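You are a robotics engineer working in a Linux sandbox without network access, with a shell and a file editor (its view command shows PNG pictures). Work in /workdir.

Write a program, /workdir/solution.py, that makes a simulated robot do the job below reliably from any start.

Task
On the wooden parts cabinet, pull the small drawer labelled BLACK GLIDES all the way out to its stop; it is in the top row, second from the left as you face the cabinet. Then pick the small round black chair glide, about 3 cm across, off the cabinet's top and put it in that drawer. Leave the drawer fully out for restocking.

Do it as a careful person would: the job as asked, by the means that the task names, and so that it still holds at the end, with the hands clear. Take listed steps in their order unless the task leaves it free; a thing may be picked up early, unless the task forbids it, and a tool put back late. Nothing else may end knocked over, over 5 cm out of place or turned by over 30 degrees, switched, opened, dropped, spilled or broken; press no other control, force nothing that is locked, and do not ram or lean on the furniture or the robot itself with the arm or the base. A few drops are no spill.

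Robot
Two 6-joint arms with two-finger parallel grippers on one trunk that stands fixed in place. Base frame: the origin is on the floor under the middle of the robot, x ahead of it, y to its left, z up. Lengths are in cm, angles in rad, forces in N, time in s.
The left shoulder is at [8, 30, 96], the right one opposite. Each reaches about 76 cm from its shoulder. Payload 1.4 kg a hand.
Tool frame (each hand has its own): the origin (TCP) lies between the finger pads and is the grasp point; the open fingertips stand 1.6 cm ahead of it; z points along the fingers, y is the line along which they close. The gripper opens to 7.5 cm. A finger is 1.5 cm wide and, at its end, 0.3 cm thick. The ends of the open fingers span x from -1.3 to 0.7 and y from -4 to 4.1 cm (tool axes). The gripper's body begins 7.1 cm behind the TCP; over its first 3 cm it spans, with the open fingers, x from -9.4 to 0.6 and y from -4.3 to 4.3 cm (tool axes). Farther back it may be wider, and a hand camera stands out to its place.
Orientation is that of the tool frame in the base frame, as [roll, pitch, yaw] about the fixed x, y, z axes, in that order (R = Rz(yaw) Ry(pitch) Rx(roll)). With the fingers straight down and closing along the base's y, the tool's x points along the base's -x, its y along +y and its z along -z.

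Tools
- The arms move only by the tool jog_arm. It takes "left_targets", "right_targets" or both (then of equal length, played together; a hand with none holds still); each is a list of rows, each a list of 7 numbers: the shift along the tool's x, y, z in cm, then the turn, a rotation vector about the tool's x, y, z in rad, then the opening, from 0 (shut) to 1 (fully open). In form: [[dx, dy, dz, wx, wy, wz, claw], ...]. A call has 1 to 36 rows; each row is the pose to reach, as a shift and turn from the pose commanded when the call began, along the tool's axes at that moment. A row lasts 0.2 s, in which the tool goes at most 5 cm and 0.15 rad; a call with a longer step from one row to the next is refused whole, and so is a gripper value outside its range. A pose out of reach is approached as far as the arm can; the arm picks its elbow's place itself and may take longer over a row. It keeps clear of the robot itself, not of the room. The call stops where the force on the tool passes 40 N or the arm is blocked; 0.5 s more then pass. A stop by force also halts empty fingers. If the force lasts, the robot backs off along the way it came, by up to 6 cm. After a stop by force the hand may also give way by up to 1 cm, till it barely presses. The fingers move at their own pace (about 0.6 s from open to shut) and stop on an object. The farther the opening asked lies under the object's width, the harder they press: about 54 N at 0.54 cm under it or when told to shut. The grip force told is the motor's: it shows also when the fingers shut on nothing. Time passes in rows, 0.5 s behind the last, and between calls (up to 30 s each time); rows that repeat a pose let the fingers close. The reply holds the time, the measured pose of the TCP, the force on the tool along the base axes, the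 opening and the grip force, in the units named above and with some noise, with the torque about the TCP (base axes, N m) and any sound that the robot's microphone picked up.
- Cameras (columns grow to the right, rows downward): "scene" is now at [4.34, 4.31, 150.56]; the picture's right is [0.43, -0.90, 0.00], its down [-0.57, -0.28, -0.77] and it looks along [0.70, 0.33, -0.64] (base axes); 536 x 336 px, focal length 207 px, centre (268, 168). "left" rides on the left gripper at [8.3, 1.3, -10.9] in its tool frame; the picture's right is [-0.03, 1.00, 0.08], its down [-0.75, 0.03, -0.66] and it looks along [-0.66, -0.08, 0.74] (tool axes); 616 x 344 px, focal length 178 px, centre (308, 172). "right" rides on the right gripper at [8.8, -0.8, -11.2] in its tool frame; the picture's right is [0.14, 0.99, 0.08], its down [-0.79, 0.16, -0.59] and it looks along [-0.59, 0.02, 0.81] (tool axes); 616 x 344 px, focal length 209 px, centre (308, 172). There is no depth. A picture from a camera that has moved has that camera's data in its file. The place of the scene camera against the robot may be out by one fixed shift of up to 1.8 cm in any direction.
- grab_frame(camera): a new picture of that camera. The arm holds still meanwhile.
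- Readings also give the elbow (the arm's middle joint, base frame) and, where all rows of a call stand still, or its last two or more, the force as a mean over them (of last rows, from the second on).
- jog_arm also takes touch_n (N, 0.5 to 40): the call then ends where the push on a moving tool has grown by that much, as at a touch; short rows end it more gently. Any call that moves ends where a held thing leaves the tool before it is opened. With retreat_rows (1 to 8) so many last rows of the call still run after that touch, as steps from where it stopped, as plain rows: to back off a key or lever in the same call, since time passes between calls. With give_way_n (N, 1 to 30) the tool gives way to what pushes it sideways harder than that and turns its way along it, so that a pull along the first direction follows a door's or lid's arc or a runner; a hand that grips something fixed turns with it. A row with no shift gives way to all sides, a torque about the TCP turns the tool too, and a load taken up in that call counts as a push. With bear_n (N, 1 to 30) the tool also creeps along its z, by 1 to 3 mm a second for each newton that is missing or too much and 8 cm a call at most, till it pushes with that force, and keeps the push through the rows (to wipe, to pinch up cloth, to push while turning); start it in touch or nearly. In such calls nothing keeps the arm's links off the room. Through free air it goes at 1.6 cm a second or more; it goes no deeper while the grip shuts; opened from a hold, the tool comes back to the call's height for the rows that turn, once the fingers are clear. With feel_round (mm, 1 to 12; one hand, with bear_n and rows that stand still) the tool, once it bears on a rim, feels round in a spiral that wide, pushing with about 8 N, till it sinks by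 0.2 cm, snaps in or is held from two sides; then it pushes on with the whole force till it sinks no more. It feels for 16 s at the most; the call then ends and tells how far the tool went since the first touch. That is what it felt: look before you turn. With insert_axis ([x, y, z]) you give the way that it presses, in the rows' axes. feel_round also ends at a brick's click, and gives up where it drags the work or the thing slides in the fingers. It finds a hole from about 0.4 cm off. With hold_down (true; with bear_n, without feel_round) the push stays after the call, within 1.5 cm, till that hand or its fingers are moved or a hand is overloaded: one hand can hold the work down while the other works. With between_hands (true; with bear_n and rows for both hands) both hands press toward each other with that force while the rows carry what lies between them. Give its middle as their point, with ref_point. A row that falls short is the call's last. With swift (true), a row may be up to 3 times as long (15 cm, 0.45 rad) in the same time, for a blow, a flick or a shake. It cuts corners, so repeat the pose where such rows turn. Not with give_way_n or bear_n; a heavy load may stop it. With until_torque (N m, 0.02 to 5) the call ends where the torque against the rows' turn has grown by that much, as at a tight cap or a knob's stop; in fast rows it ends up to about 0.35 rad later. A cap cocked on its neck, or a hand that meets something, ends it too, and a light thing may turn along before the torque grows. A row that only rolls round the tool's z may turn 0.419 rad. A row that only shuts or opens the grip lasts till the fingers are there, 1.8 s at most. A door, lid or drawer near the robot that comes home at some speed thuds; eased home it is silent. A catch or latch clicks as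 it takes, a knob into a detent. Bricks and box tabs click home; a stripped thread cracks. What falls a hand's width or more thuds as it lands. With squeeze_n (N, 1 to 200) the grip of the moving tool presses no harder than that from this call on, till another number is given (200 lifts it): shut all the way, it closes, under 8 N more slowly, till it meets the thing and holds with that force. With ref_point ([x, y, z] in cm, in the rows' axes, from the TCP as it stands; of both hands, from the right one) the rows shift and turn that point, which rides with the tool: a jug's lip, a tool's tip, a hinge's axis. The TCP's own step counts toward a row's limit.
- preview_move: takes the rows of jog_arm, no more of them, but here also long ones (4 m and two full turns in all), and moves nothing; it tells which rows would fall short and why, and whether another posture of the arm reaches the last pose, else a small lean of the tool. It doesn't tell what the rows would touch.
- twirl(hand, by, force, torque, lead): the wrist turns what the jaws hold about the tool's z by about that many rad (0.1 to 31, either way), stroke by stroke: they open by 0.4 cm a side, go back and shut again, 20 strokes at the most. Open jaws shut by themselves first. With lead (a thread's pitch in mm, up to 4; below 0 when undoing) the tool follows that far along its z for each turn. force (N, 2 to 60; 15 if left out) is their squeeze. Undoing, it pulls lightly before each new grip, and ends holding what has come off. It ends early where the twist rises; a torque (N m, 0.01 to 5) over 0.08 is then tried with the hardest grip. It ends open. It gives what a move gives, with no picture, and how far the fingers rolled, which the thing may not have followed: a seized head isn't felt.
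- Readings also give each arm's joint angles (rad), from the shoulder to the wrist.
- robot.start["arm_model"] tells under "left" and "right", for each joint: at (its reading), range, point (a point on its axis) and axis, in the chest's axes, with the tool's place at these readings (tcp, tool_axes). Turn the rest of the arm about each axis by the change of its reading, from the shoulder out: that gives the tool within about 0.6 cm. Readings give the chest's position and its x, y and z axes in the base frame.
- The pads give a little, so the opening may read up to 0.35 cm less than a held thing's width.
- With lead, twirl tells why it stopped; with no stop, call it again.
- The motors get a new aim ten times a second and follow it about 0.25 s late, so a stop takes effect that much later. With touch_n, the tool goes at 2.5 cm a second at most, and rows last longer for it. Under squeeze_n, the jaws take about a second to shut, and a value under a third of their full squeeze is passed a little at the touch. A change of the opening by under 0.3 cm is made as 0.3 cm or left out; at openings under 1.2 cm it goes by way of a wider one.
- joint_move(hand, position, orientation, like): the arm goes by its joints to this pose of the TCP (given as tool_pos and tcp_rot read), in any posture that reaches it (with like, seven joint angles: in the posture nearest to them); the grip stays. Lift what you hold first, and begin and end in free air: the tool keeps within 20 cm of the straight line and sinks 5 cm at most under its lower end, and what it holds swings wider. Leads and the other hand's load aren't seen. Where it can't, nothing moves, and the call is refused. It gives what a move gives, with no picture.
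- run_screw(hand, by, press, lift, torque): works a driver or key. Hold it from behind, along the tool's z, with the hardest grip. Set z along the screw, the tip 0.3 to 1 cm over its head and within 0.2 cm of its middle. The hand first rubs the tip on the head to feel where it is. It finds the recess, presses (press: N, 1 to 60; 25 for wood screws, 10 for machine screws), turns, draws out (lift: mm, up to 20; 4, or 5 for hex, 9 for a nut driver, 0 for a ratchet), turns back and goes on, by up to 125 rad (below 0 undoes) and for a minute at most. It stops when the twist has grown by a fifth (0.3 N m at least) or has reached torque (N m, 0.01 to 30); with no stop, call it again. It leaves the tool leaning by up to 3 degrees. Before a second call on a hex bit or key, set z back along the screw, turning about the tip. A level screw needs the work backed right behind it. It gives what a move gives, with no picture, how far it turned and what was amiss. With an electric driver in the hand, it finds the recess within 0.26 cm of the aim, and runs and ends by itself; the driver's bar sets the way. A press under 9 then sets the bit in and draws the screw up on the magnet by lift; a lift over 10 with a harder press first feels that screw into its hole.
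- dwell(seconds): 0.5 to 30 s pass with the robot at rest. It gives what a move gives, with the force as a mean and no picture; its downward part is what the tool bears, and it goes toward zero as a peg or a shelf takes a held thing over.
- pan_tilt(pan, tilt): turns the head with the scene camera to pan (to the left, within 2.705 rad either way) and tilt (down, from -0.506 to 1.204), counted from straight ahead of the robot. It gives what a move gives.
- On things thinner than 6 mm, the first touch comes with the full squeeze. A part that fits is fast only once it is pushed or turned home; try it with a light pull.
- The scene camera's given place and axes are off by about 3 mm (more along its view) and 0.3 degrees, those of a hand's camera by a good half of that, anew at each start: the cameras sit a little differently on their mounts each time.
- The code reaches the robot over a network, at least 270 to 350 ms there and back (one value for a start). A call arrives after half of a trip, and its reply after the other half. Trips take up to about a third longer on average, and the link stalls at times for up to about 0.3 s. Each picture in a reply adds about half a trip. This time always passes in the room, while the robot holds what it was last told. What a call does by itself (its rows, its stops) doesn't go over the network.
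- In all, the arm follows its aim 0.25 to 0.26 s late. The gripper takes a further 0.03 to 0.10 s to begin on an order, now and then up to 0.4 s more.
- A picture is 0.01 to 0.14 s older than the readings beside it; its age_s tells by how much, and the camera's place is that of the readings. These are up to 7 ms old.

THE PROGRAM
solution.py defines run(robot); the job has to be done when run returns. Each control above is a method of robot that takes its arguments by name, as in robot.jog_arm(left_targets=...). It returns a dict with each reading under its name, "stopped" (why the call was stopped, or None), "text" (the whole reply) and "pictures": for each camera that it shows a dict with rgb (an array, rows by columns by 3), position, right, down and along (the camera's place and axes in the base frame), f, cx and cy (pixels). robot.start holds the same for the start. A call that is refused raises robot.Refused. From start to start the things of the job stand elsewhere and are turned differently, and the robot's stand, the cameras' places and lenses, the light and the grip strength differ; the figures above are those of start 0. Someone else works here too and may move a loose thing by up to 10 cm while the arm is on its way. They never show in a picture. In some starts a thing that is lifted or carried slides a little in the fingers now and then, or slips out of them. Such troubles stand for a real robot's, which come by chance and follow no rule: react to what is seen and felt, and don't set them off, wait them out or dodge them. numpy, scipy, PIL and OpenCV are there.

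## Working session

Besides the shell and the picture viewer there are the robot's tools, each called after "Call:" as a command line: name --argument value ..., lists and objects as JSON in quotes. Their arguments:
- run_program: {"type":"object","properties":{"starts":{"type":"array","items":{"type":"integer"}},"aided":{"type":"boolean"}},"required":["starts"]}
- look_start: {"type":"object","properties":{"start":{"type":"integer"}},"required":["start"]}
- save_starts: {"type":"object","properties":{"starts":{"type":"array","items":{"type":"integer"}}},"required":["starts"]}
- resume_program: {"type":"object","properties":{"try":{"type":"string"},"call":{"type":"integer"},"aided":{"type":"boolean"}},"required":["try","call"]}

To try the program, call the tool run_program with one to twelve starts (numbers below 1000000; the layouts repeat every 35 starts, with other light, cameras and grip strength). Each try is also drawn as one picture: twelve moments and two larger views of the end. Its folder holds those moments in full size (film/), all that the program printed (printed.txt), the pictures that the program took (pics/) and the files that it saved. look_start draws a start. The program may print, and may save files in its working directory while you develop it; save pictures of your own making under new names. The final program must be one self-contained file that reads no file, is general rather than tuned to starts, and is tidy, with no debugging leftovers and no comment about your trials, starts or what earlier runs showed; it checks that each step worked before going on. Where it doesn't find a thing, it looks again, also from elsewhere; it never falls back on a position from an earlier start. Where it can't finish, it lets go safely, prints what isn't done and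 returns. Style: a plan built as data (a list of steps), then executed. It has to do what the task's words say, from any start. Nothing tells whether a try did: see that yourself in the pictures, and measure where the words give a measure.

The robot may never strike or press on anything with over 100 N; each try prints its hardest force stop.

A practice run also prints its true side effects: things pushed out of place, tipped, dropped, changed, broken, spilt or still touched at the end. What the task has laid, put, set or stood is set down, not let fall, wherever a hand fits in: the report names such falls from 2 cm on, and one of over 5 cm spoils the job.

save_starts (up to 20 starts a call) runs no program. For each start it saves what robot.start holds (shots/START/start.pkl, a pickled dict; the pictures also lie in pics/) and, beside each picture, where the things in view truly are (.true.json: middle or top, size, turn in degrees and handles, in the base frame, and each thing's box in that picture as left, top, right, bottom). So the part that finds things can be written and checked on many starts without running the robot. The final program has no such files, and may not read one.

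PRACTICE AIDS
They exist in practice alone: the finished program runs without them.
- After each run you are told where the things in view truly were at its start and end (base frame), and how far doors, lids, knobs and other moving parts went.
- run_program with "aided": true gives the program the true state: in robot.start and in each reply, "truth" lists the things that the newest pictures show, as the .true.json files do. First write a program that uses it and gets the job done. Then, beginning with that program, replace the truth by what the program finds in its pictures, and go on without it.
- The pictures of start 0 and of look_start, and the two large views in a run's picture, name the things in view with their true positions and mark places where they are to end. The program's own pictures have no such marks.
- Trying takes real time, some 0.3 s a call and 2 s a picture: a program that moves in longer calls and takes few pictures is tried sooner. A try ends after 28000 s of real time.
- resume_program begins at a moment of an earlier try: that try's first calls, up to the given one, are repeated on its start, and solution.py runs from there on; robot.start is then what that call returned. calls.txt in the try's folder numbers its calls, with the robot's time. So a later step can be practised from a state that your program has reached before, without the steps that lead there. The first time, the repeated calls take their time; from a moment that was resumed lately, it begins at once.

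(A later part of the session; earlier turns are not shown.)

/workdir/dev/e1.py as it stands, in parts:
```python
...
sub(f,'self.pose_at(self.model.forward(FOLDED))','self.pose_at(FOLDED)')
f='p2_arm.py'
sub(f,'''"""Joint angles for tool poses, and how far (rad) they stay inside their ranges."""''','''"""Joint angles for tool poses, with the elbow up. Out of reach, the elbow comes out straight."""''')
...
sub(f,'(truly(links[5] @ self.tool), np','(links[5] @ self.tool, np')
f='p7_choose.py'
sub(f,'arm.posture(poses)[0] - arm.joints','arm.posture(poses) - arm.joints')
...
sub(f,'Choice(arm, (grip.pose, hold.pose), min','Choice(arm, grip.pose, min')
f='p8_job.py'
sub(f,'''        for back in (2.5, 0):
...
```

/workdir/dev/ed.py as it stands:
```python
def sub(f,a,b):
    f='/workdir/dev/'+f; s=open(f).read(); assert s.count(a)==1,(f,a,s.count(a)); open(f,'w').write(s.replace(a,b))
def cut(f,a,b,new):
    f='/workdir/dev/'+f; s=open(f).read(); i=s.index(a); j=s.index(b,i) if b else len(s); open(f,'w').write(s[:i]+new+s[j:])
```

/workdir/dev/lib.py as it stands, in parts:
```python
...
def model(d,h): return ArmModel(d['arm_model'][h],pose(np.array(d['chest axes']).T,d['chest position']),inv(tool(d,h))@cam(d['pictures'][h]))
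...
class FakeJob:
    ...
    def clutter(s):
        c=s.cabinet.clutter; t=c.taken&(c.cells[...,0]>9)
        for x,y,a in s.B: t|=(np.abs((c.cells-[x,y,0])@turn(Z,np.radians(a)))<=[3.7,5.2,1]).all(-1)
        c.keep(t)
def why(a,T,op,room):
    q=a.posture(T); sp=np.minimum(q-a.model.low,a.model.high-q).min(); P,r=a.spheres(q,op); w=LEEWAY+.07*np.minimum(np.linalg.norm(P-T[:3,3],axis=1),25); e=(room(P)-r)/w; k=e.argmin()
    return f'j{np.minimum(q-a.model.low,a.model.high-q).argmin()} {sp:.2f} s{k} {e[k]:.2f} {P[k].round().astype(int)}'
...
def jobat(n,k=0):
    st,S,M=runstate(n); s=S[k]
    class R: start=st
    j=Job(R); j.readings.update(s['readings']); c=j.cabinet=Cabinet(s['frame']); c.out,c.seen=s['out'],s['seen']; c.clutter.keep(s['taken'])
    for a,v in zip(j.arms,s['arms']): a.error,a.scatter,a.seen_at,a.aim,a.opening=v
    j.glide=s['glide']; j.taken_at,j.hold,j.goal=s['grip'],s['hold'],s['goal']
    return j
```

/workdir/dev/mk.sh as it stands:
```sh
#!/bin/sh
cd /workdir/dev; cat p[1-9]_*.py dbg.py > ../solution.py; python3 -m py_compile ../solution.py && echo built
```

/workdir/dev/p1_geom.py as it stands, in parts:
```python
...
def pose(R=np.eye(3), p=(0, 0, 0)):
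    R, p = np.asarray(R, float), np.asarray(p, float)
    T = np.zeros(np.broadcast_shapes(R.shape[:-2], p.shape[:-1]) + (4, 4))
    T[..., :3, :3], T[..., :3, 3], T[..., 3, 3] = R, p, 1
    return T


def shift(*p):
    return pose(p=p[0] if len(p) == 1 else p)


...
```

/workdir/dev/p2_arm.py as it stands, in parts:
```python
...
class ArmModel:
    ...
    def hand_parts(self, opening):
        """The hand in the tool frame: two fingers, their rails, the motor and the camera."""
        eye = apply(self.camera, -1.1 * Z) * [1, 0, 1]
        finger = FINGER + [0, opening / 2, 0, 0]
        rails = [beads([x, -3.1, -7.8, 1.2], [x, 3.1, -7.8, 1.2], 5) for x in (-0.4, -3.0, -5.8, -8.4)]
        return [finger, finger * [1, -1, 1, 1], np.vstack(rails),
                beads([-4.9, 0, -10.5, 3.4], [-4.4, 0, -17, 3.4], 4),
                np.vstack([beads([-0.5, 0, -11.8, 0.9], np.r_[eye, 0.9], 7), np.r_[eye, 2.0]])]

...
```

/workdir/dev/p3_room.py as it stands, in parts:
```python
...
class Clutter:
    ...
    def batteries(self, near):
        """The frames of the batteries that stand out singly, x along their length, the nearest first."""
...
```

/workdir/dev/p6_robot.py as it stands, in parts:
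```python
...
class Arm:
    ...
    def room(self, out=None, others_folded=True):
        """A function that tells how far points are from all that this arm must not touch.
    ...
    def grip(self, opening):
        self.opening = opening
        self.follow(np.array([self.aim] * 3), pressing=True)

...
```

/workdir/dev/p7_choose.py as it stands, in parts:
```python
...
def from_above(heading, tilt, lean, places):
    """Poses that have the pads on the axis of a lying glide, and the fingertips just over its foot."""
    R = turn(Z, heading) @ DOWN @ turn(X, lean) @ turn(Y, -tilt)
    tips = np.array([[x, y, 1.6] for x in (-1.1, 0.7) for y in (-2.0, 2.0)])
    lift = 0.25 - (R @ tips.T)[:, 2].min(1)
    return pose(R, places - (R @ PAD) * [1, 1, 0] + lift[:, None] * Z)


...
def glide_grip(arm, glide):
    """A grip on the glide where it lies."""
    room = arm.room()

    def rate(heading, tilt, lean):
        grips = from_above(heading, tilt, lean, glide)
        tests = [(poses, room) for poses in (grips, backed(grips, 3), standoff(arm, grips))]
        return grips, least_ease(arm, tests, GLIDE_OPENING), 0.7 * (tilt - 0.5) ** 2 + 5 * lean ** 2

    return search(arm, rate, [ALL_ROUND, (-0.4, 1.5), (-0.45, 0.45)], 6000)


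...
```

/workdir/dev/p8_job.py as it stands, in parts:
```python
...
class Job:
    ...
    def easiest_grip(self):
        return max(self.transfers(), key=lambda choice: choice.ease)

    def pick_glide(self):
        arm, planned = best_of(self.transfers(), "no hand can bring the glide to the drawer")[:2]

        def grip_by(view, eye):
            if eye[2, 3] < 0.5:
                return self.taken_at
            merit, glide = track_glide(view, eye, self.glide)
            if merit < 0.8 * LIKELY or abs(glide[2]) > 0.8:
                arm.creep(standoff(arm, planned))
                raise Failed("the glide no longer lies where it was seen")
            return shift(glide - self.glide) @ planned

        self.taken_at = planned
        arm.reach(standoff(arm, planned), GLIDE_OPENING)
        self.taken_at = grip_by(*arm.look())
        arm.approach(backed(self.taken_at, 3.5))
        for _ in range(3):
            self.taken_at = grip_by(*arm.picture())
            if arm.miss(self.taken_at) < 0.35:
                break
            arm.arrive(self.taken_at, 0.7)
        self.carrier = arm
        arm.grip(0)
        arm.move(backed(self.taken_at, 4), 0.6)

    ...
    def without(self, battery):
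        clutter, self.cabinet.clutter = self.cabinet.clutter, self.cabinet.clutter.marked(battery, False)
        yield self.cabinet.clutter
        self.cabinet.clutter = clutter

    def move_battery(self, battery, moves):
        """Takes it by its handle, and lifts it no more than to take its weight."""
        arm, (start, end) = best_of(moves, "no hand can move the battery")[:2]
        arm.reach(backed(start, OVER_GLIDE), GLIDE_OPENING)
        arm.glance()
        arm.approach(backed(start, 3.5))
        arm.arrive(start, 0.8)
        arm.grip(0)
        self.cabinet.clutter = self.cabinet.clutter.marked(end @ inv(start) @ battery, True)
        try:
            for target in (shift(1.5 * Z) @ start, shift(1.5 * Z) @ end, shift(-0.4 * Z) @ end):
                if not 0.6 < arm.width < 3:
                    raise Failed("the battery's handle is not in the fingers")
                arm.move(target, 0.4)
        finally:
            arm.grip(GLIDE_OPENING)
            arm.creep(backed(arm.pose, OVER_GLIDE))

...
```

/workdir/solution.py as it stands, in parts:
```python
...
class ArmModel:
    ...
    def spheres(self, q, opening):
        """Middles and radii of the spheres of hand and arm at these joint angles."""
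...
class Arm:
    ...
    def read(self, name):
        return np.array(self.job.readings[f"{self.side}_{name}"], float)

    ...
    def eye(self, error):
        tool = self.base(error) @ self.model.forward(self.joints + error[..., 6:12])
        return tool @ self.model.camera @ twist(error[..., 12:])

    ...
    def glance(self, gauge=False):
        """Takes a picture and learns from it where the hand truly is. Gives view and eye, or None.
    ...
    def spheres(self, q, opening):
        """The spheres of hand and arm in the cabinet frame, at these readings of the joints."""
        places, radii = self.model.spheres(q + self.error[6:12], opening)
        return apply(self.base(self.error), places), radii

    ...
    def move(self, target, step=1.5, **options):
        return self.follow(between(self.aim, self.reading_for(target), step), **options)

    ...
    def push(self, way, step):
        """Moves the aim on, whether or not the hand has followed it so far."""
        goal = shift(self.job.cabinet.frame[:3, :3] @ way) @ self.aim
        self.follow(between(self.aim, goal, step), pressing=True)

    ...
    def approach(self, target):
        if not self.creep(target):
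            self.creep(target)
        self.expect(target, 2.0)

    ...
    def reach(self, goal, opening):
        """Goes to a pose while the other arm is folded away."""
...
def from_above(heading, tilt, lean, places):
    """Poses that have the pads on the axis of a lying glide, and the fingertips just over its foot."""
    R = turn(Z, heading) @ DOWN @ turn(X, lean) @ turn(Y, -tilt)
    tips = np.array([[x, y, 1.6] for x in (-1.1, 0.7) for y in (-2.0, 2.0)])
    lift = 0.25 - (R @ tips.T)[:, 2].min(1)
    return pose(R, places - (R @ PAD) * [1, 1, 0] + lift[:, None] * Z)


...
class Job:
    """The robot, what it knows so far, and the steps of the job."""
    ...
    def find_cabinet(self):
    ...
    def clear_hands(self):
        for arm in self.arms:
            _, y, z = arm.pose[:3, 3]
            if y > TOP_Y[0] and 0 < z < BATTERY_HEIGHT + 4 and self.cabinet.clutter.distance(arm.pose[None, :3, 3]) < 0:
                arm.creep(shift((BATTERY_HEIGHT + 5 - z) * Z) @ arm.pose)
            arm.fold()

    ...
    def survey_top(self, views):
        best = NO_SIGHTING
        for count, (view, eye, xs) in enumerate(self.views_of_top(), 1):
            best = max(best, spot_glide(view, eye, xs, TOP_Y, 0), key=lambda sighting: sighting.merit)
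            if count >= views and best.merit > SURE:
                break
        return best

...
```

View /workdir/runs/020_start15/film.png

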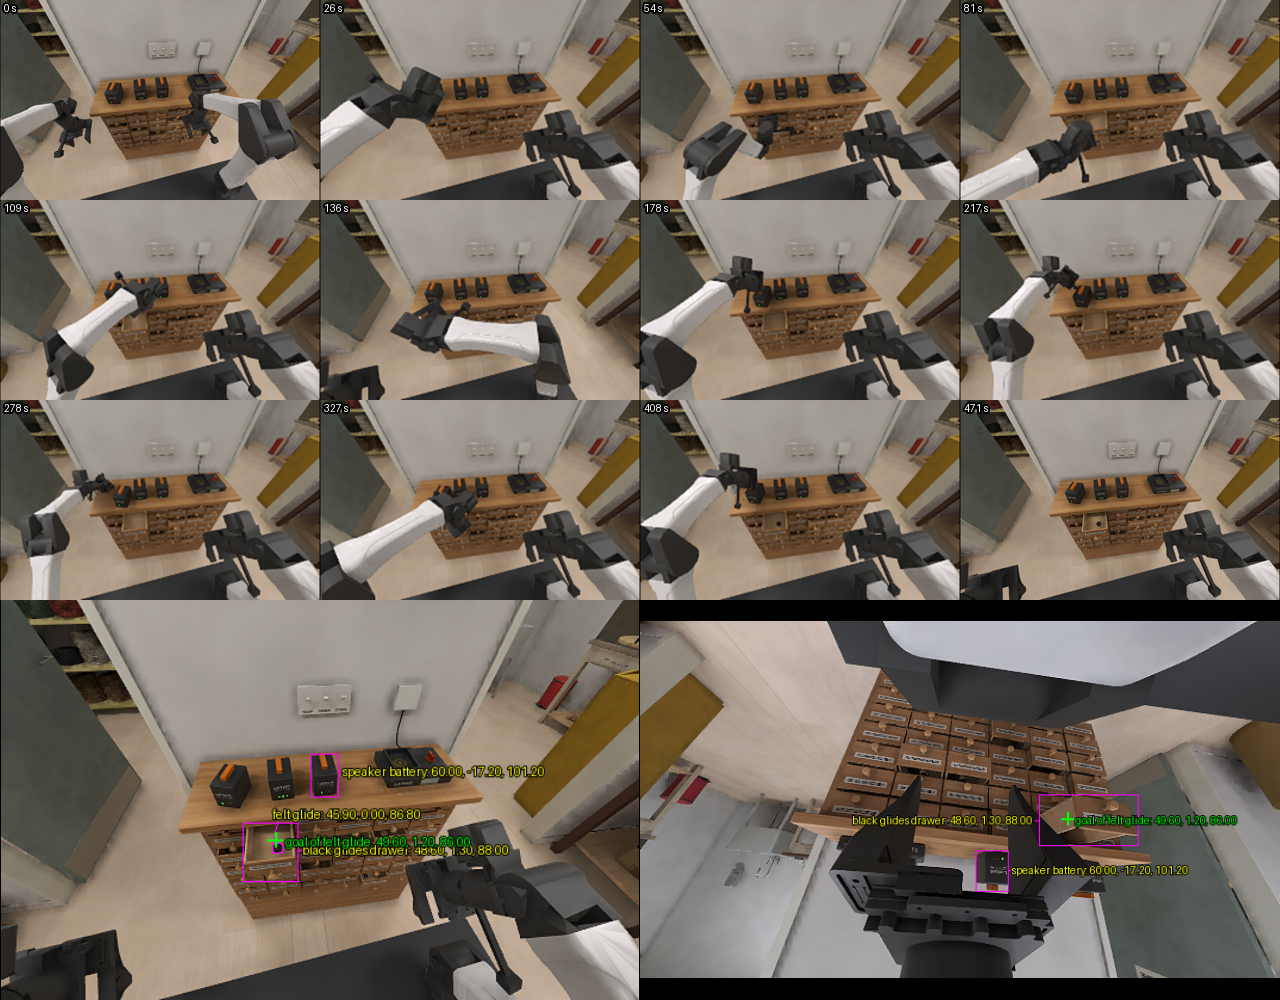

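```bash
cd /workdir/dev && python3 - <<'EOF'
from ed import *
f='p7_choose.py'
sub(f,'lift = 0.25 - (R @ tips.T)','lift = 0.25 - np.abs(lean) - (R @ tips.T)')
sub(f,'(-0.45, 0.45)], 6000','(-0.3, 0.3)], 6000')
sub(f,'** 2 + 5 * lean ** 2','** 2 + 7 * lean ** 2')
sub('p8_job.py','(shift(1.5 * Z) @ start, shift(1.5 * Z) @ end,','(shift(2.8 * Z) @ start, shift(2.8 * Z) @ end,')
EOF
./mk.sh; python3 - <<'EOF'
import sys; sys.path.insert(0,'/workdir/dev')
from lib import *
for k in range(4):
    j=jobat('019_start15',k); bs=j.cabinet.clutter.batteries(j.glide); b=bs[0]
    with j.without(b) as c:
        g=j.easiest_grip(); print(round(g.ease,2),g.pose[2].round(2),why(g.arm,g.pose,4.6,g.arm.room()))
EOF
```

```text
built
-0.16 [-0.79  0.3  -0.54  1.96] j2 0.05 s111 -0.16 [-19   3   1]
-0.15 [-0.79 -0.3  -0.54  1.96] j2 0.01 s111 -0.15 [-9  2  1]
-0.2 [-0.79  0.29 -0.54  1.95] j2 0.01 s111 -0.20 [-20   4   1]
-0.16 [-0.79 -0.3  -0.54  1.96] j2 0.04 s111 -0.16 [-9  2  1]
```

Call:
run_program --starts '[18,19,31,50]'

```text
start 18: the program ran to its end; ended at 261 s after 90 calls; force stops 0; side effects: none; picture: runs/021_start18/film.png
truly, at the start (base frame, cm): 
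truly, at the end (base frame, cm): black glides drawer middle [55.0, -3.2, 86.8], slid to 16.4 (shut 0.0, open 16.4); felt glide middle [53.5, -6.7, 85.6], turned -171.0 degrees; cab a top [55.8, -2.6, 84.8], turned -49.0 degrees; white glides drawer middle [58.1, 18.1, 86.8], slid to 0.0 (shut 0.0, open 16.4)
truly, parts that move: black glides drawer slides from 0 (shut) to 164 (open) mm: 32 at the start, 32 to 164 on the way, 164 at the end; white glides drawer slides from 0 (shut) to 164 (open) mm: 0 at the start, 0 to 0 on the way, 0 at the end; beech plugs ten drawer slides from 0 (shut) to 164 (open) mm: 0 at the start, 0 to 0 on the way, 0 at the end; beech plugs twelve drawer slides from 0 (shut) to 164 (open) mm: 0 at the start, 0 to 0 on the way, 0 at the end; workshop light switch turns from 0 (shut) to 60 (open) degrees: 60 at the start, 60 to 60 on the way, 60 at the end; brown glides drawer slides from 0 (shut) to 164 (open) mm: 0 at the start, 0 to 0 on the way, 0 at the end; beech plugs fourteen drawer slides from 0 (shut) to 164 (open) mm: 0 at the start, 0 to 0 on the way, 0 at the end; beech keys seventy drawer slides from 0 (shut) to 164 (open) mm: 0 at the start, 0 to 0 on the way, 0 at the end
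pick the glide up: the glide no longer lies where it was seen
Done: the glide lies in the drawer, and the drawer is fully out.

start 19: the program ran to its end; ended at 192 s after 76 calls; force stops 0; side effects: none; picture: runs/021_start19/film.png
truly, at the start (base frame, cm): black glides drawer middle [64.6, 35.7, 88.0], slid to 2.68 (shut 0.0, open 16.4); white glides drawer middle [50.8, 39.1, 88.0], slid to 0.0 (shut 0.0, open 16.4); beech plugs ten drawer middle [50.8, 39.1, 79.5], slid to 0.0 (shut 0.0, open 16.4); beech keys sixty drawer middle [50.6, 36.3, 71.0], slid to 2.81 (shut 0.0, open 16.4); sixty millimetre beech tenon key middle [52.8, 32.3, 69.5], turned 84.0 degrees; beech shims six drawer middle [50.6, 36.6, 62.5], slid to 2.55 (shut 0.0, open 16.4); six millimetre beech shim middle [50.6, 37.5, 60.8], turned -6.0 degrees; beech plugs twelve drawer middle [64.7, 38.4, 79.5], slid to 0.0 (shut 0.0, open 16.4); speaker battery middle [67.3, 34.3, 101.2], turned -22.0 degrees; beech keys seventy drawer middle [64.7, 38.4, 71.0], slid to 0.0 (shut 0.0, open 16.4); oak plugs sixteen drawer middle [50.8, 39.1, 54.0], slid to 0.0 (shut 0.0, open 16.4)
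truly, at the end (base frame, cm): black glides drawer middle [63.9, 22.0, 88.0], slid to 16.4 (shut 0.0, open 16.4); felt glide middle [66.8, 16.0, 86.9], turned -179.0 degrees; cab a top [64.0, 23.1, 86.0], turned -3.0 degrees; white glides drawer middle [50.8, 39.1, 88.0], slid to 0.0 (shut 0.0, open 16.4); beech plugs ten drawer middle [50.8, 39.1, 79.5], slid to 0.0 (shut 0.0, open 16.4); sixty millimetre beech tenon key middle [47.9, 32.7, 69.5], turned 85.0 degrees; beech keys sixty drawer middle [50.6, 36.3, 71.0], slid to 2.81 (shut 0.0, open 16.4)
truly, parts that move: black glides drawer slides from 0 (shut) to 164 (open) mm: 26.8 at the start, 26.8 to 164 on the way, 164 at the end; white glides drawer slides from 0 (shut) to 164 (open) mm: 0 at the start, 0 to 0 on the way, 0 at the end; beech plugs ten drawer slides from 0 (shut) to 164 (open) mm: 0 at the start, 0 to 0 on the way, 0 at the end; beech keys sixty drawer slides from 0 (shut) to 164 (open) mm: 28.1 at the start, 28.1 to 28.1 on the way, 28.1 at the end; beech shims six drawer slides from 0 (shut) to 164 (open) mm: 25.5 at the start, 25.5 to 25.5 on the way, 25.5 at the end; beech plugs twelve drawer slides from 0 (shut) to 164 (open) mm: 0 at the start, 0 to 0 on the way, 0 at the end; beech keys seventy drawer slides from 0 (shut) to 164 (open) mm: 0 at the start, 0 to 0 on the way, 0 at the end; oak plugs sixteen drawer slides from 0 (shut) to 164 (open) mm: 0 at the start, 0 to 0 on the way, 0 at the end
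Done: the glide lies in the drawer, and the drawer is fully out.

start 31: the program ran to its end; ended at 211 s after 77 calls; force stops 0; side effects: none; picture: runs/021_start31/film.png
truly, at the start (base frame, cm): black glides drawer middle [69.8, -13.9, 87.6], slid to 3.14 (shut 0.0, open 16.4); felt glide middle [65.0, 7.0, 96.6], turned -106.0 degrees; speaker battery middle [59.9, -27.0, 100.8], turned -93.0 degrees; speaker battery middle [58.5, -39.9, 100.8], turned -96.0 degrees; speaker battery middle [61.2, -14.0, 100.8], turned -90.0 degrees; beech plugs sixteen drawer middle [67.1, -41.8, 79.1], slid to 2.97 (shut 0.0, open 16.4); brown glides drawer middle [71.5, -28.2, 87.6], slid to 0.0 (shut 0.0, open 16.4); grey glides drawer middle [70.0, -42.1, 87.6], slid to 0.0 (shut 0.0, open 16.4); beech plugs fourteen drawer middle [71.5, -28.2, 79.1], slid to 0.0 (shut 0.0, open 16.4); beech knobs twenty drawer middle [71.5, -28.2, 70.6], slid to 0.0 (shut 0.0, open 16.4); beech knobs twenty-five drawer middle [70.0, -42.1, 70.6], slid to 0.0 (shut 0.0, open 16.4); beech plugs twelve drawer middle [72.9, -14.2, 79.1], slid to 0.0 (shut 0.0, open 16.4); beige glides drawer middle [68.6, -56.0, 87.6], slid to 0.0 (shut 0.0, open 16.4); beech keys forty drawer middle [68.6, -56.0, 79.1], slid to 0.0 (shut 0.0, open 16.4); beech keys seventy drawer middle [72.9, -14.2, 70.6], slid to 0.0 (shut 0.0, open 16.4); oak plugs eight drawer middle [71.5, -28.2, 62.1], slid to 0.0 (shut 0.0, open 16.4)
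truly, at the end (base frame, cm): black glides drawer middle [56.6, -12.6, 87.6], slid to 16.4 (shut 0.0, open 16.4); felt glide middle [54.2, -11.0, 86.5], turned -77.0 degrees; cab a top [57.6, -12.7, 85.6], turned -96.0 degrees; speaker battery middle [58.5, -39.9, 100.8], turned -96.0 degrees; speaker battery middle [59.9, -27.0, 100.8], turned -93.0 degrees
truly, parts that move: black glides drawer slides from 0 (shut) to 164 (open) mm: 31.4 at the start, 31.4 to 164 on the way, 164 at the end; beech plugs sixteen drawer slides from 0 (shut) to 164 (open) mm: 29.7 at the start, 29.7 to 29.7 on the way, 29.7 at the end; brown glides drawer slides from 0 (shut) to 164 (open) mm: 0 at the start, 0 to 0 on the way, 0 at the end; grey glides drawer slides from 0 (shut) to 164 (open) mm: 0 at the start, 0 to 0 on the way, 0 at the end; beech plugs fourteen drawer slides from 0 (shut) to 164 (open) mm: 0 at the start, 0 to 0 on the way, 0 at the end; beech knobs twenty drawer slides from 0 (shut) to 164 (open) mm: 0 at the start, 0 to 0 on the way, 0 at the end; beech knobs twenty-five drawer slides from 0 (shut) to 164 (open) mm: 0 at the start, 0 to 0 on the way, 0 at the end; beech plugs twelve drawer slides from 0 (shut) to 164 (open) mm: 0 at the start, 0 to 0 on the way, 0 at the end
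Done: the glide lies in the drawer, and the drawer is fully out.

start 50: the program ran to its end; ended at 648 s after 166 calls; force stops 0; side effects: none; picture: runs/021_start50/film.png
truly, at the start (base frame, cm): black glides drawer middle [64.9, -0.1, 88.0], slid to 0.0 (shut 0.0, open 16.4); felt glide middle [70.6, 11.5, 96.9], turned -171.0 degrees; twenty-five millimetre beech knob middle [54.7, -27.3, 70.4], turned -98.0 degrees; speaker battery middle [60.9, 10.7, 101.2], turned -104.0 degrees; white glides drawer middle [66.1, 13.9, 88.0], slid to 0.0 (shut 0.0, open 16.4); grey glides drawer middle [62.5, -28.0, 88.0], slid to 0.0 (shut 0.0, open 16.4); beech plugs ten drawer middle [66.1, 13.9, 79.5], slid to 0.0 (shut 0.0, open 16.4); beige glides drawer middle [61.4, -41.9, 88.0], slid to 0.0 (shut 0.0, open 16.4); beech plugs sixteen drawer middle [62.5, -28.0, 79.5], slid to 0.0 (shut 0.0, open 16.4); beech knobs twenty-five drawer middle [59.6, -27.7, 71.0], slid to 3.0 (shut 0.0, open 16.4); beech keys forty drawer middle [61.4, -41.9, 79.5], slid to 0.0 (shut 0.0, open 16.4); speaker battery middle [60.0, -17.2, 101.2], turned -95.0 degrees; beech keys sixty drawer middle [63.5, 14.1, 71.0], slid to 2.56 (shut 0.0, open 16.4); brown glides drawer middle [61.1, -13.8, 88.0], slid to 2.65 (shut 0.0, open 16.4); beech knobs thirty drawer middle [58.6, -41.7, 71.0], slid to 2.78 (shut 0.0, open 16.4); twenty-five millimetre beech knob middle [60.5, -27.8, 70.4], turned -100.0 degrees
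truly, at the end (base frame, cm): black glides drawer middle [48.6, 1.3, 88.0], slid to 16.4 (shut 0.0, open 16.4); felt glide middle [70.6, 11.5, 96.9], turned -171.0 degrees; cab a top [49.6, 1.2, 86.0], turned -95.0 degrees
truly, parts that move: black glides drawer slides from 0 (shut) to 164 (open) mm: 0 at the start, 0 to 164 on the way, 164 at the end; white glides drawer slides from 0 (shut) to 164 (open) mm: 0 at the start, 0 to 0 on the way, 0 at the end; grey glides drawer slides from 0 (shut) to 164 (open) mm: 0 at the start, 0 to 0 on the way, 0 at the end; beech plugs ten drawer slides from 0 (shut) to 164 (open) mm: 0 at the start, 0 to 0 on the way, 0 at the end; beige glides drawer slides from 0 (shut) to 164 (open) mm: 0 at the start, 0 to 0 on the way, 0 at the end; beech plugs sixteen drawer slides from 0 (shut) to 164 (open) mm: 0 at the start, 0 to 0 on the way, 0 at the end; beech knobs twenty-five drawer slides from 0 (shut) to 164 (open) mm: 30 at the start, 30 to 30 on the way, 30 at the end; beech keys forty drawer slides from 0 (shut) to 164 (open) mm: 0 at the start, 0 to 0 on the way, 0 at the end
pick the glide up: no hand can bring the glide to the drawer
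pick the glide up: no hand can bring the glide to the drawer
pick the glide up: no hand can bring the glide to the drawer
pick the glide up: no hand can bring the glide to the drawer
pick the glide up: no hand can bring the glide to the drawer
pick the glide up: no hand can bring the glide to the drawer
pick the glide up: no hand can bring the glide to the drawer
pick the glide up: no hand can bring the glide to the drawer
Not done: pick the glide up; carry the glide to the drawer; set the glide down in it; put back what was moved; leave the drawer fully out; take the hands away.
```

```bash
cd /workdir/dev && cat p[1-9]_*.py > ../solution.py && cat >> ../solution.py <<'EOF'

def run(robot):
    job = Job(robot); job.find_cabinet(); job.clear_hands(); job.survey_top(3)
    arm = job.arms[0]
    for tilt, lean in ((1.3, 0), (1.3, .4)):
        T = from_above(np.array([1.45]), np.array([tilt]), np.array([lean]), np.array([-11, 17, 0]))[0]
        arm.reach(shift(9*Z) @ T, 4.6); arm.glance(); arm.approach(shift(6*Z) @ T); o = []; st = 0
        for k in range(14):
            z = arm.eye(arm.error)[2, 3]; arm.push(-.5*Z, .3); e = arm.eye(arm.error)
            P, r = arm.spheres(arm.joints, 4.6)
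            o.append(f"{e[2,3]:.2f}/{P[111,2]:.2f}/{(P[:80,2]-.25).min():.1f}/{arm.read('contact_force')[2]:.0f}")
            st = st + 1 if z - e[2, 3] < .2 else 0
            if st > 2: break
        print(arm.model.camera[:3,3].round(1),' '.join(o)); arm.move(shift(9*Z) @ T)
EOF
```

```text
(no output)
```

Call:
run_program --starts '[17]'

```text
start 17: the program ran to its end; ended at 87 s after 33 calls; force stops 0; side effects: cab a d1 was not taken as far as it goes; picture: runs/022_start17/film.png
truly, at the start (base frame, cm): black glides drawer middle [57.6, 1.2, 87.0], slid to 0.0 (shut 0.0, open 16.4); felt glide middle [56.3, 17.5, 95.9], turned 89.0 degrees; speaker battery middle [55.7, -30.3, 100.1], turned -87.0 degrees; grey glides drawer middle [59.0, -26.7, 87.0], slid to 0.0 (shut 0.0, open 16.4); speaker battery middle [55.0, -17.3, 100.1], turned -84.0 degrees; beech keys forty drawer middle [56.8, -40.9, 78.5], slid to 2.92 (shut 0.0, open 16.4); beech plugs sixteen drawer middle [59.0, -26.7, 78.5], slid to 0.0 (shut 0.0, open 16.4); white glides drawer middle [56.8, 15.2, 87.0], slid to 0.0 (shut 0.0, open 16.4); beige glides drawer middle [59.7, -40.7, 87.0], slid to 0.0 (shut 0.0, open 16.4); beech plugs ten drawer middle [56.8, 15.2, 78.5], slid to 0.0 (shut 0.0, open 16.4); brown glides drawer middle [58.3, -12.7, 87.0], slid to 0.0 (shut 0.0, open 16.4); beech knobs twenty-five drawer middle [59.0, -26.7, 70.0], slid to 0.0 (shut 0.0, open 16.4); beech plugs fourteen drawer middle [58.3, -12.7, 78.5], slid to 0.0 (shut 0.0, open 16.4); battery charger middle [59.5, -46.7, 98.1], turned -87.0 degrees; beech knobs thirty drawer middle [59.7, -40.7, 70.0], slid to 0.0 (shut 0.0, open 16.4); beech keys sixty drawer middle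 [56.8, 15.2, 70.0], slid to 0.0 (shut 0.0, open 16.4)
truly, at the end (base frame, cm): black glides drawer middle [57.6, 1.2, 87.0], slid to 0.0 (shut 0.0, open 16.4); felt glide middle [56.3, 17.5, 95.9], turned 89.0 degrees; white glides drawer middle [56.8, 15.2, 87.0], slid to 0.0 (shut 0.0, open 16.4); speaker battery middle [54.4, -4.3, 100.1], turned -81.0 degrees; beech plugs ten drawer middle [56.8, 15.2, 78.5], slid to 0.0 (shut 0.0, open 16.4); beech plugs twelve drawer middle [57.6, 1.2, 78.5], slid to 0.0 (shut 0.0, open 16.4); workshop light switch middle [71.6, -13.1, 115.8], turned to 60.0 degrees (shut 0.0, open 60.0); speaker battery middle [55.0, -17.3, 100.1], turned -84.0 degrees; brown glides drawer middle [58.3, -12.7, 87.0], slid to 0.0 (shut 0.0, open 16.4); finishing room light switch middle [71.9, -18.5, 115.8], turned to 60.0 degrees (shut 0.0, open 60.0); beech keys sixty drawer middle [56.8, 15.2, 70.0], slid to 0.0 (shut 0.0, open 16.4); beech plugs fourteen drawer middle [58.3, -12.7, 78.5], slid to 0.0 (shut 0.0, open 16.4); beech keys seventy drawer middle [57.6, 1.2, 70.0], slid to 0.0 (shut 0.0, open 16.4); speaker battery middle [55.7, -30.3, 100.1], turned -87.0 degrees; cord store light switch middle [72.2, -24.0, 115.8], turned to 60.0 degrees (shut 0.0, open 60.0); beech knobs twenty drawer middle [58.3, -12.7, 70.0], slid to 0.0 (shut 0.0, open 16.4)
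truly, parts that move: black glides drawer slides from 0 (shut) to 164 (open) mm: 0 at the start, 0 to 0 on the way, 0 at the end; grey glides drawer slides from 0 (shut) to 164 (open) mm: 0 at the start, 0 to 0 on the way, 0 at the end; beech keys forty drawer slides from 0 (shut) to 164 (open) mm: 29.2 at the start, 29.2 to 29.2 on the way, 29.2 at the end; beech plugs sixteen drawer slides from 0 (shut) to 164 (open) mm: 0 at the start, 0 to 0 on the way, 0 at the end; white glides drawer slides from 0 (shut) to 164 (open) mm: 0 at the start, 0 to 0 on the way, 0 at the end; beige glides drawer slides from 0 (shut) to 164 (open) mm: 0 at the start, 0 to 0 on the way, 0 at the end; beech plugs ten drawer slides from 0 (shut) to 164 (open) mm: 0 at the start, 0 to 0 on the way, 0 at the end; brown glides drawer slides from 0 (shut) to 164 (open) mm: 0 at the start, 0 to 0 on the way, 0 at the end
[  8.6   0.4 -11.2] 2.28/1.93/6.7/1 1.77/1.41/6.1/2 1.51/1.15/6.0/5 1.50/1.14/6.0/6 1.52/1.14/6.2/9 1.47/1.09/6.2/13
[  8.6   0.4 -11.2] 2.86/2.69/6.2/2 2.35/2.17/5.7/2 1.75/1.58/5.1/1 1.61/1.43/5.1/3 1.62/1.43/5.2/5 1.62/1.42/5.4/6
```

```bash
cd /workdir/dev && python3 - <<'EOF'
from ed import *
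sub('p2_arm.py','np.r_[eye, 2.0]','np.r_[eye, 1.7]')
sub('p7_choose.py','(-0.3, 0.3)], 6000','(-0.4, 0.4)], 6000')
sub('p7_choose.py','lift = 0.25 - np.abs(lean) -','lift = 0.25 - 0.7 * np.abs(lean) -')
sub('p8_job.py','''        self.carrier = arm
        arm.grip(0)
''','''        if abs(planned[2, 1]) > 0.15:  # a leaning hand rests its lower finger, so that the upper one catches the rim
            arm.push(-(0.5 + (arm.pose - self.taken_at)[2, 3]) * Z, 0.3)
        self.carrier = arm
        arm.grip(0)
''')
EOF
./mk.sh; python3 - <<'EOF'
import sys; sys.path.insert(0,'/workdir/dev')
from lib import *
for n,k in (('019_start15',0),('021_start50',0),('021_start50',1)):
    j=jobat(n,k); bs=j.cabinet.clutter.batteries(j.glide); b=bs[0]
    with j.without(b) as c:
        g=j.easiest_grip(); print(round(g.ease,2),g.pose[2].round(2),why(g.arm,g.pose,4.6,g.arm.room()))
EOF
```

```text
built
0.34 [-0.75  0.39 -0.54  2.13] j2 0.12 s111 0.34 [-20   4   2]
0.51 [-0.77  0.34 -0.54  2.08] j2 0.14 s111 0.51 [-20   4   2]
0.61 [-0.76  0.38 -0.53  2.12] j2 0.15 s111 0.61 [-21   5   2]
```

Call:
run_program --starts '[50,85]'

```text
start 50: the program ran to its end; ended at 845 s after 254 calls; force stops 0; side effects: glide black on the floor; picture: runs/023_start50/film.png
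truly, at the start (base frame, cm): black glides drawer middle [64.9, -0.1, 88.0], slid to 0.0 (shut 0.0, open 16.4); felt glide middle [70.6, 11.5, 96.9], turned -171.0 degrees; twenty-five millimetre beech knob middle [54.7, -27.3, 70.4], turned -98.0 degrees; speaker battery middle [60.9, 10.7, 101.2], turned -104.0 degrees; white glides drawer middle [66.1, 13.9, 88.0], slid to 0.0 (shut 0.0, open 16.4); grey glides drawer middle [62.5, -28.0, 88.0], slid to 0.0 (shut 0.0, open 16.4); beech plugs ten drawer middle [66.1, 13.9, 79.5], slid to 0.0 (shut 0.0, open 16.4); beige glides drawer middle [61.4, -41.9, 88.0], slid to 0.0 (shut 0.0, open 16.4); beech plugs sixteen drawer middle [62.5, -28.0, 79.5], slid to 0.0 (shut 0.0, open 16.4); beech knobs twenty-five drawer middle [59.6, -27.7, 71.0], slid to 3.0 (shut 0.0, open 16.4); beech keys forty drawer middle [61.4, -41.9, 79.5], slid to 0.0 (shut 0.0, open 16.4); speaker battery middle [60.0, -17.2, 101.2], turned -95.0 degrees; beech keys sixty drawer middle [63.5, 14.1, 71.0], slid to 2.56 (shut 0.0, open 16.4); brown glides drawer middle [61.1, -13.8, 88.0], slid to 2.65 (shut 0.0, open 16.4); beech knobs thirty drawer middle [58.6, -41.7, 71.0], slid to 2.78 (shut 0.0, open 16.4); twenty-five millimetre beech knob middle [60.5, -27.8, 70.4], turned -100.0 degrees
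truly, at the end (base frame, cm): black glides drawer middle [48.6, 1.3, 88.0], slid to 16.4 (shut 0.0, open 16.4); cab a top [49.6, 1.2, 86.0], turned -95.0 degrees; speaker battery middle [60.0, -17.2, 101.2], turned -95.0 degrees
truly, parts that move: black glides drawer slides from 0 (shut) to 164 (open) mm: 0 at the start, 0 to 164 on the way, 164 at the end; white glides drawer slides from 0 (shut) to 164 (open) mm: 0 at the start, 0 to 0 on the way, 0 at the end; grey glides drawer slides from 0 (shut) to 164 (open) mm: 0 at the start, 0 to 0 on the way, 0 at the end; beech plugs ten drawer slides from 0 (shut) to 164 (open) mm: 0 at the start, 0 to 0 on the way, 0 at the end; beige glides drawer slides from 0 (shut) to 164 (open) mm: 0 at the start, 0 to 0 on the way, 0 at the end; beech plugs sixteen drawer slides from 0 (shut) to 164 (open) mm: 0 at the start, 0 to 0 on the way, 0 at the end; beech knobs twenty-five drawer slides from 0 (shut) to 164 (open) mm: 30 at the start, 30 to 30 on the way, 30 at the end; beech keys forty drawer slides from 0 (shut) to 164 (open) mm: 0 at the start, 0 to 0 on the way, 0 at the end
pick the glide up: the glide is not in the fingers
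pick the glide up: no hand can bring the glide to the drawer
pick the glide up: no hand can bring the glide to the drawer
pick the glide up: no hand can bring the glide to the drawer
pick the glide up: the glide no longer lies where it was seen
pick the glide up: the glide no longer lies where it was seen
pick the glide up: no hand can bring the glide to the drawer
pick the glide up: no hand can bring the glide to the drawer
Not done: pick the glide up; carry the glide to the drawer; set the glide down in it; put back what was moved; leave the drawer fully out; take the hands away.

start 85: the program ran to its end; ended at 487 s after 168 calls; force stops 0; side effects: battery was pushed out of place; picture: runs/023_start85/film.png
truly, at the start (base frame, cm): black glides drawer middle [64.9, -0.1, 88.0], slid to 0.0 (shut 0.0, open 16.4); twenty-five millimetre beech knob middle [54.7, -27.3, 70.4], turned -98.0 degrees; speaker battery middle [60.9, 10.7, 101.2], turned -104.0 degrees; white glides drawer middle [66.1, 13.9, 88.0], slid to 0.0 (shut 0.0, open 16.4); grey glides drawer middle [62.5, -28.0, 88.0], slid to 0.0 (shut 0.0, open 16.4); beech plugs ten drawer middle [66.1, 13.9, 79.5], slid to 0.0 (shut 0.0, open 16.4); beige glides drawer middle [61.4, -41.9, 88.0], slid to 0.0 (shut 0.0, open 16.4); beech plugs sixteen drawer middle [62.5, -28.0, 79.5], slid to 0.0 (shut 0.0, open 16.4); sixty millimetre beech tenon key middle [59.5, 12.0, 69.5], turned -8.0 degrees; beech knobs twenty-five drawer middle [59.6, -27.7, 71.0], slid to 3.0 (shut 0.0, open 16.4); speaker battery middle [60.0, -17.2, 101.2], turned -95.0 degrees; beech keys forty drawer middle [61.4, -41.9, 79.5], slid to 0.0 (shut 0.0, open 16.4); beech keys sixty drawer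 middle [63.5, 14.1, 71.0], slid to 2.56 (shut 0.0, open 16.4); brown glides drawer middle [61.1, -13.8, 88.0], slid to 2.65 (shut 0.0, open 16.4); twenty-five millimetre beech knob middle [60.5, -27.8, 70.4], turned -100.0 degrees; beech knobs thirty drawer middle [58.6, -41.7, 71.0], slid to 2.78 (shut 0.0, open 16.4)
truly, at the end (base frame, cm): black glides drawer middle [48.6, 1.3, 88.0], slid to 16.4 (shut 0.0, open 16.4); felt glide middle [62.7, 9.4, 96.9], turned 145.0 degrees; cab a top [49.6, 1.2, 86.0], turned -95.0 degrees; speaker battery middle [60.0, -17.2, 101.2], turned -95.0 degrees; speaker battery middle [61.1, -4.3, 101.2], turned -92.0 degrees; speaker battery middle [61.5, 4.5, 101.2], turned -103.0 degrees; workshop light switch middle [76.9, -16.1, 116.8], turned to 60.0 degrees (shut 0.0, open 60.0); brown glides drawer middle [61.1, -13.8, 88.0], slid to 2.65 (shut 0.0, open 16.4); grey glides drawer middle [62.5, -28.0, 88.0], slid to 0.0 (shut 0.0, open 16.4); beech plugs fourteen drawer middle [63.7, -14.0, 79.5], slid to 0.0 (shut 0.0, open 16.4); white glides drawer middle [66.1, 13.9, 88.0], slid to 0.0 (shut 0.0, open 16.4); battery charger middle [60.6, -48.0, 99.0], turned -95.0 degrees; beech plugs sixteen drawer middle [62.5, -28.0, 79.5], slid to 0.0 (shut 0.0, open 16.4); beige glides drawer middle [61.4, -41.9, 88.0], slid to 0.0 (shut 0.0, open 16.4)
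truly, parts that move: black glides drawer slides from 0 (shut) to 164 (open) mm: 0 at the start, 0 to 164 on the way, 164 at the end; white glides drawer slides from 0 (shut) to 164 (open) mm: 0 at the start, 0 to 0 on the way, 0 at the end; grey glides drawer slides from 0 (shut) to 164 (open) mm: 0 at the start, 0 to 0 on the way, 0 at the end; beech plugs ten drawer slides from 0 (shut) to 164 (open) mm: 0 at the start, 0 to 0 on the way, 0 at the end; beige glides drawer slides from 0 (shut) to 164 (open) mm: 0 at the start, 0 to 0 on the way, 0 at the end; beech plugs sixteen drawer slides from 0 (shut) to 164 (open) mm: 0 at the start, 0 to 0 on the way, 0 at the end; beech knobs twenty-five drawer slides from 0 (shut) to 164 (open) mm: 30 at the start, 30 to 30 on the way, 30 at the end; beech keys forty drawer slides from 0 (shut) to 164 (open) mm: 0 at the start, 0 to 0 on the way, 0 at the end
pick the glide up: the left hand was held up 0.8 cm from its aim
pick the glide up: the left hand was held up 0.9 cm from its aim
pick the glide up: the left hand was held up 0.9 cm from its aim
pick the glide up: the glide no longer lies where it was seen
pick the glide up: the glide is not in the fingers
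pick the glide up: no hand can bring the glide to the drawer
pick the glide up: no hand can bring the glide to the drawer
pick the glide up: no hand can bring the glide to the drawer
Not done: pick the glide up; carry the glide to the drawer; set the glide down in it; put back what was moved; leave the drawer fully out; take the hands away.
The arms stay where they are: the battery that was moved is not to be seen
```

```bash
cd /workdir/dev && cat > lc.sh <<'EOF'
#!/bin/sh
# lc.sh RUN step-pattern : the compact log of all steps that match
awk -v p="$2" '/ == /&&!/== check/{s=($0~p)} s' /workdir/runs/$1*/log.txt | grep -v "camera there\|== check\|w 7.[45]\| LOOK" | cut -c7-150 | sed 's/ lag \[[^]]*\]//; s/ F \[[^]]*\]//; s/   jog . [0-9]* */ /; s/ w 4.[56][0-9]* *$//' | paste -sd'|' | sed 's/|  */|/g; s/|==/\n==/g'
EOF
chmod +x lc.sh; ./lc.sh 023_start50 "pick" | head -2; ./lc.sh 023_start50 "find the glide" | sed -n 2p; echo; ./lc.sh 023_start85 "pick" | sed -n '1p;4,5p'
```

```text
 == pick the glide up pick_glide|CHOOSE he glide to the drawer [('l',0.52,-1.7),('r',-2.15,-10.76)] -> l [-12.3,16.5,2.1] z[0.28,0.8,-0.53] y[-0.78,0.51,0.36]|[3.83,-12.83,13.92]|[-9.84,-0.14,27.57]|[-13.12,13.69,8.63]|GLIDE 15 [-11.73,16.95,-0.08] 0.82|T [-12.82,14.5,5.84]|GLIDE 16 [-11.58,16.9,0.02] 0.82|T [-12.44,15.83,3.63]|[-12.03,16.35,2.85]|[-12,16.55,2.79]|[-12,16.71,2.6]|[-11.99,16.7,2.44]|GLIDE 17 [-11.74,17,0.09] 0.45|GLIDE 18 [-11.74,17,0.09] 0.59|[-11.99,16.71,2.38]|[-11.64,16.59,2.2] w 0.0  heard: thud,thud|[-12.68,14.65,4.79] w 0.0 |FAILED 0 the glide is not in the fingers
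== pick the glide up pick_glide|CHOOSE he glide to the drawer [('l',-1.07,-7.16),('r',-1.68,-9.83)]|FAILED 1 no hand can bring the glide to the drawer
== find the glide find_glide|[-7.52,-8.47,19.57] w 0.0 |GLIDE 19 [2.89,7.9,0] 0.62|GLIDE 20 [11.71,18.48,0] 0.56|GLIDE 21 [-2.51,13.96,0] 0.57|GLIDE 22 [-18.59,10.51,0] 0.59|GLIDE 23 [-3.16,18.38,0] 0.64|GLIDE 24 [6.66,5.16,0] 0.63|GLIDE 25 None 0.0|GLIDE 26 None 0.0|GLIDE 27 [4.91,0.38,-10.07] 0.24

 == pick the glide up pick_glide|CHOOSE he glide to the drawer [('l',0.55,-1.88),('r',-2.15,-10.78)] -> l [-11.8,16.4,2.1] z[0.1,0.84,-0.53] y[-0.92,-0.13,-0.37]|[-25.11,0.6,16.38]|[-13.97,11.98,9.1]|[-12.28,13.21,8.62]|GLIDE 16 [-11.67,17.08,-0.11] 0.88|T [-11.96,14.4,5.82]|GLIDE 17 [-11.72,17.16,0.07] 0.87|T [-11.71,15.85,3.74]|[-11.61,16.39,3.01]|[-11.58,16.54,3]|[-11.56,16.73,2.88]|[-11.61,16.9,2.87]|FAILED 0 the left hand was held up 0.8 cm from its aim
== pick the glide up pick_glide|CHOOSE he glide to the drawer [('l',0.47,-1.94),('r',-2.15,-10.8)] -> l [-11.9,16.4,2.1] z[0.12,0.84,-0.53] y[-0.93,-0.09,-0.36]|[3.5,-9.49,9.03]|[-9.22,6.72,27.57]|[-12.18,13.09,11.36]|[-12.17,13.45,8.14]|GLIDE 31 [-11.76,17.07,-0.1] 0.88|T [-11.94,14.47,4.89]|GLIDE 32 None 0.0|T [-12.23,13.69,5.94]|FAILED 3 the glide no longer lies where it was seen
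== pick the glide up pick_glide|CHOOSE he glide to the drawer [('l',0.78,-0.9),('r',-0.87,-6.92)] -> l [-11.2,7.7,2.1] z[0.72,0.41,-0.56] y[-0.29,0.91,0.29]|[-18.75,-5.2,22.86]|[-13.58,6.15,8.18]|GLIDE 35 [-10.45,7.81,0.07] 0.44|T [-12.73,6.87,4.66]|GLIDE 36 [-10.67,8.18,-0.18] 0.48|T [-11.86,7.51,3.11]|[-11.34,7.9,2.43]|[-11.3,8,2.3]|[-11.33,8.12,2.14]|[-11.34,8.16,1.89]|GLIDE 37 [-10.65,8.25,-0.28] 0.45|[-11.32,8.18,1.82]|[-11.33,8.05,1.71] w 0.0 |[-12.82,7.14,5.09] w 0.0 |FAILED 4 the glide is not in the fingers
```

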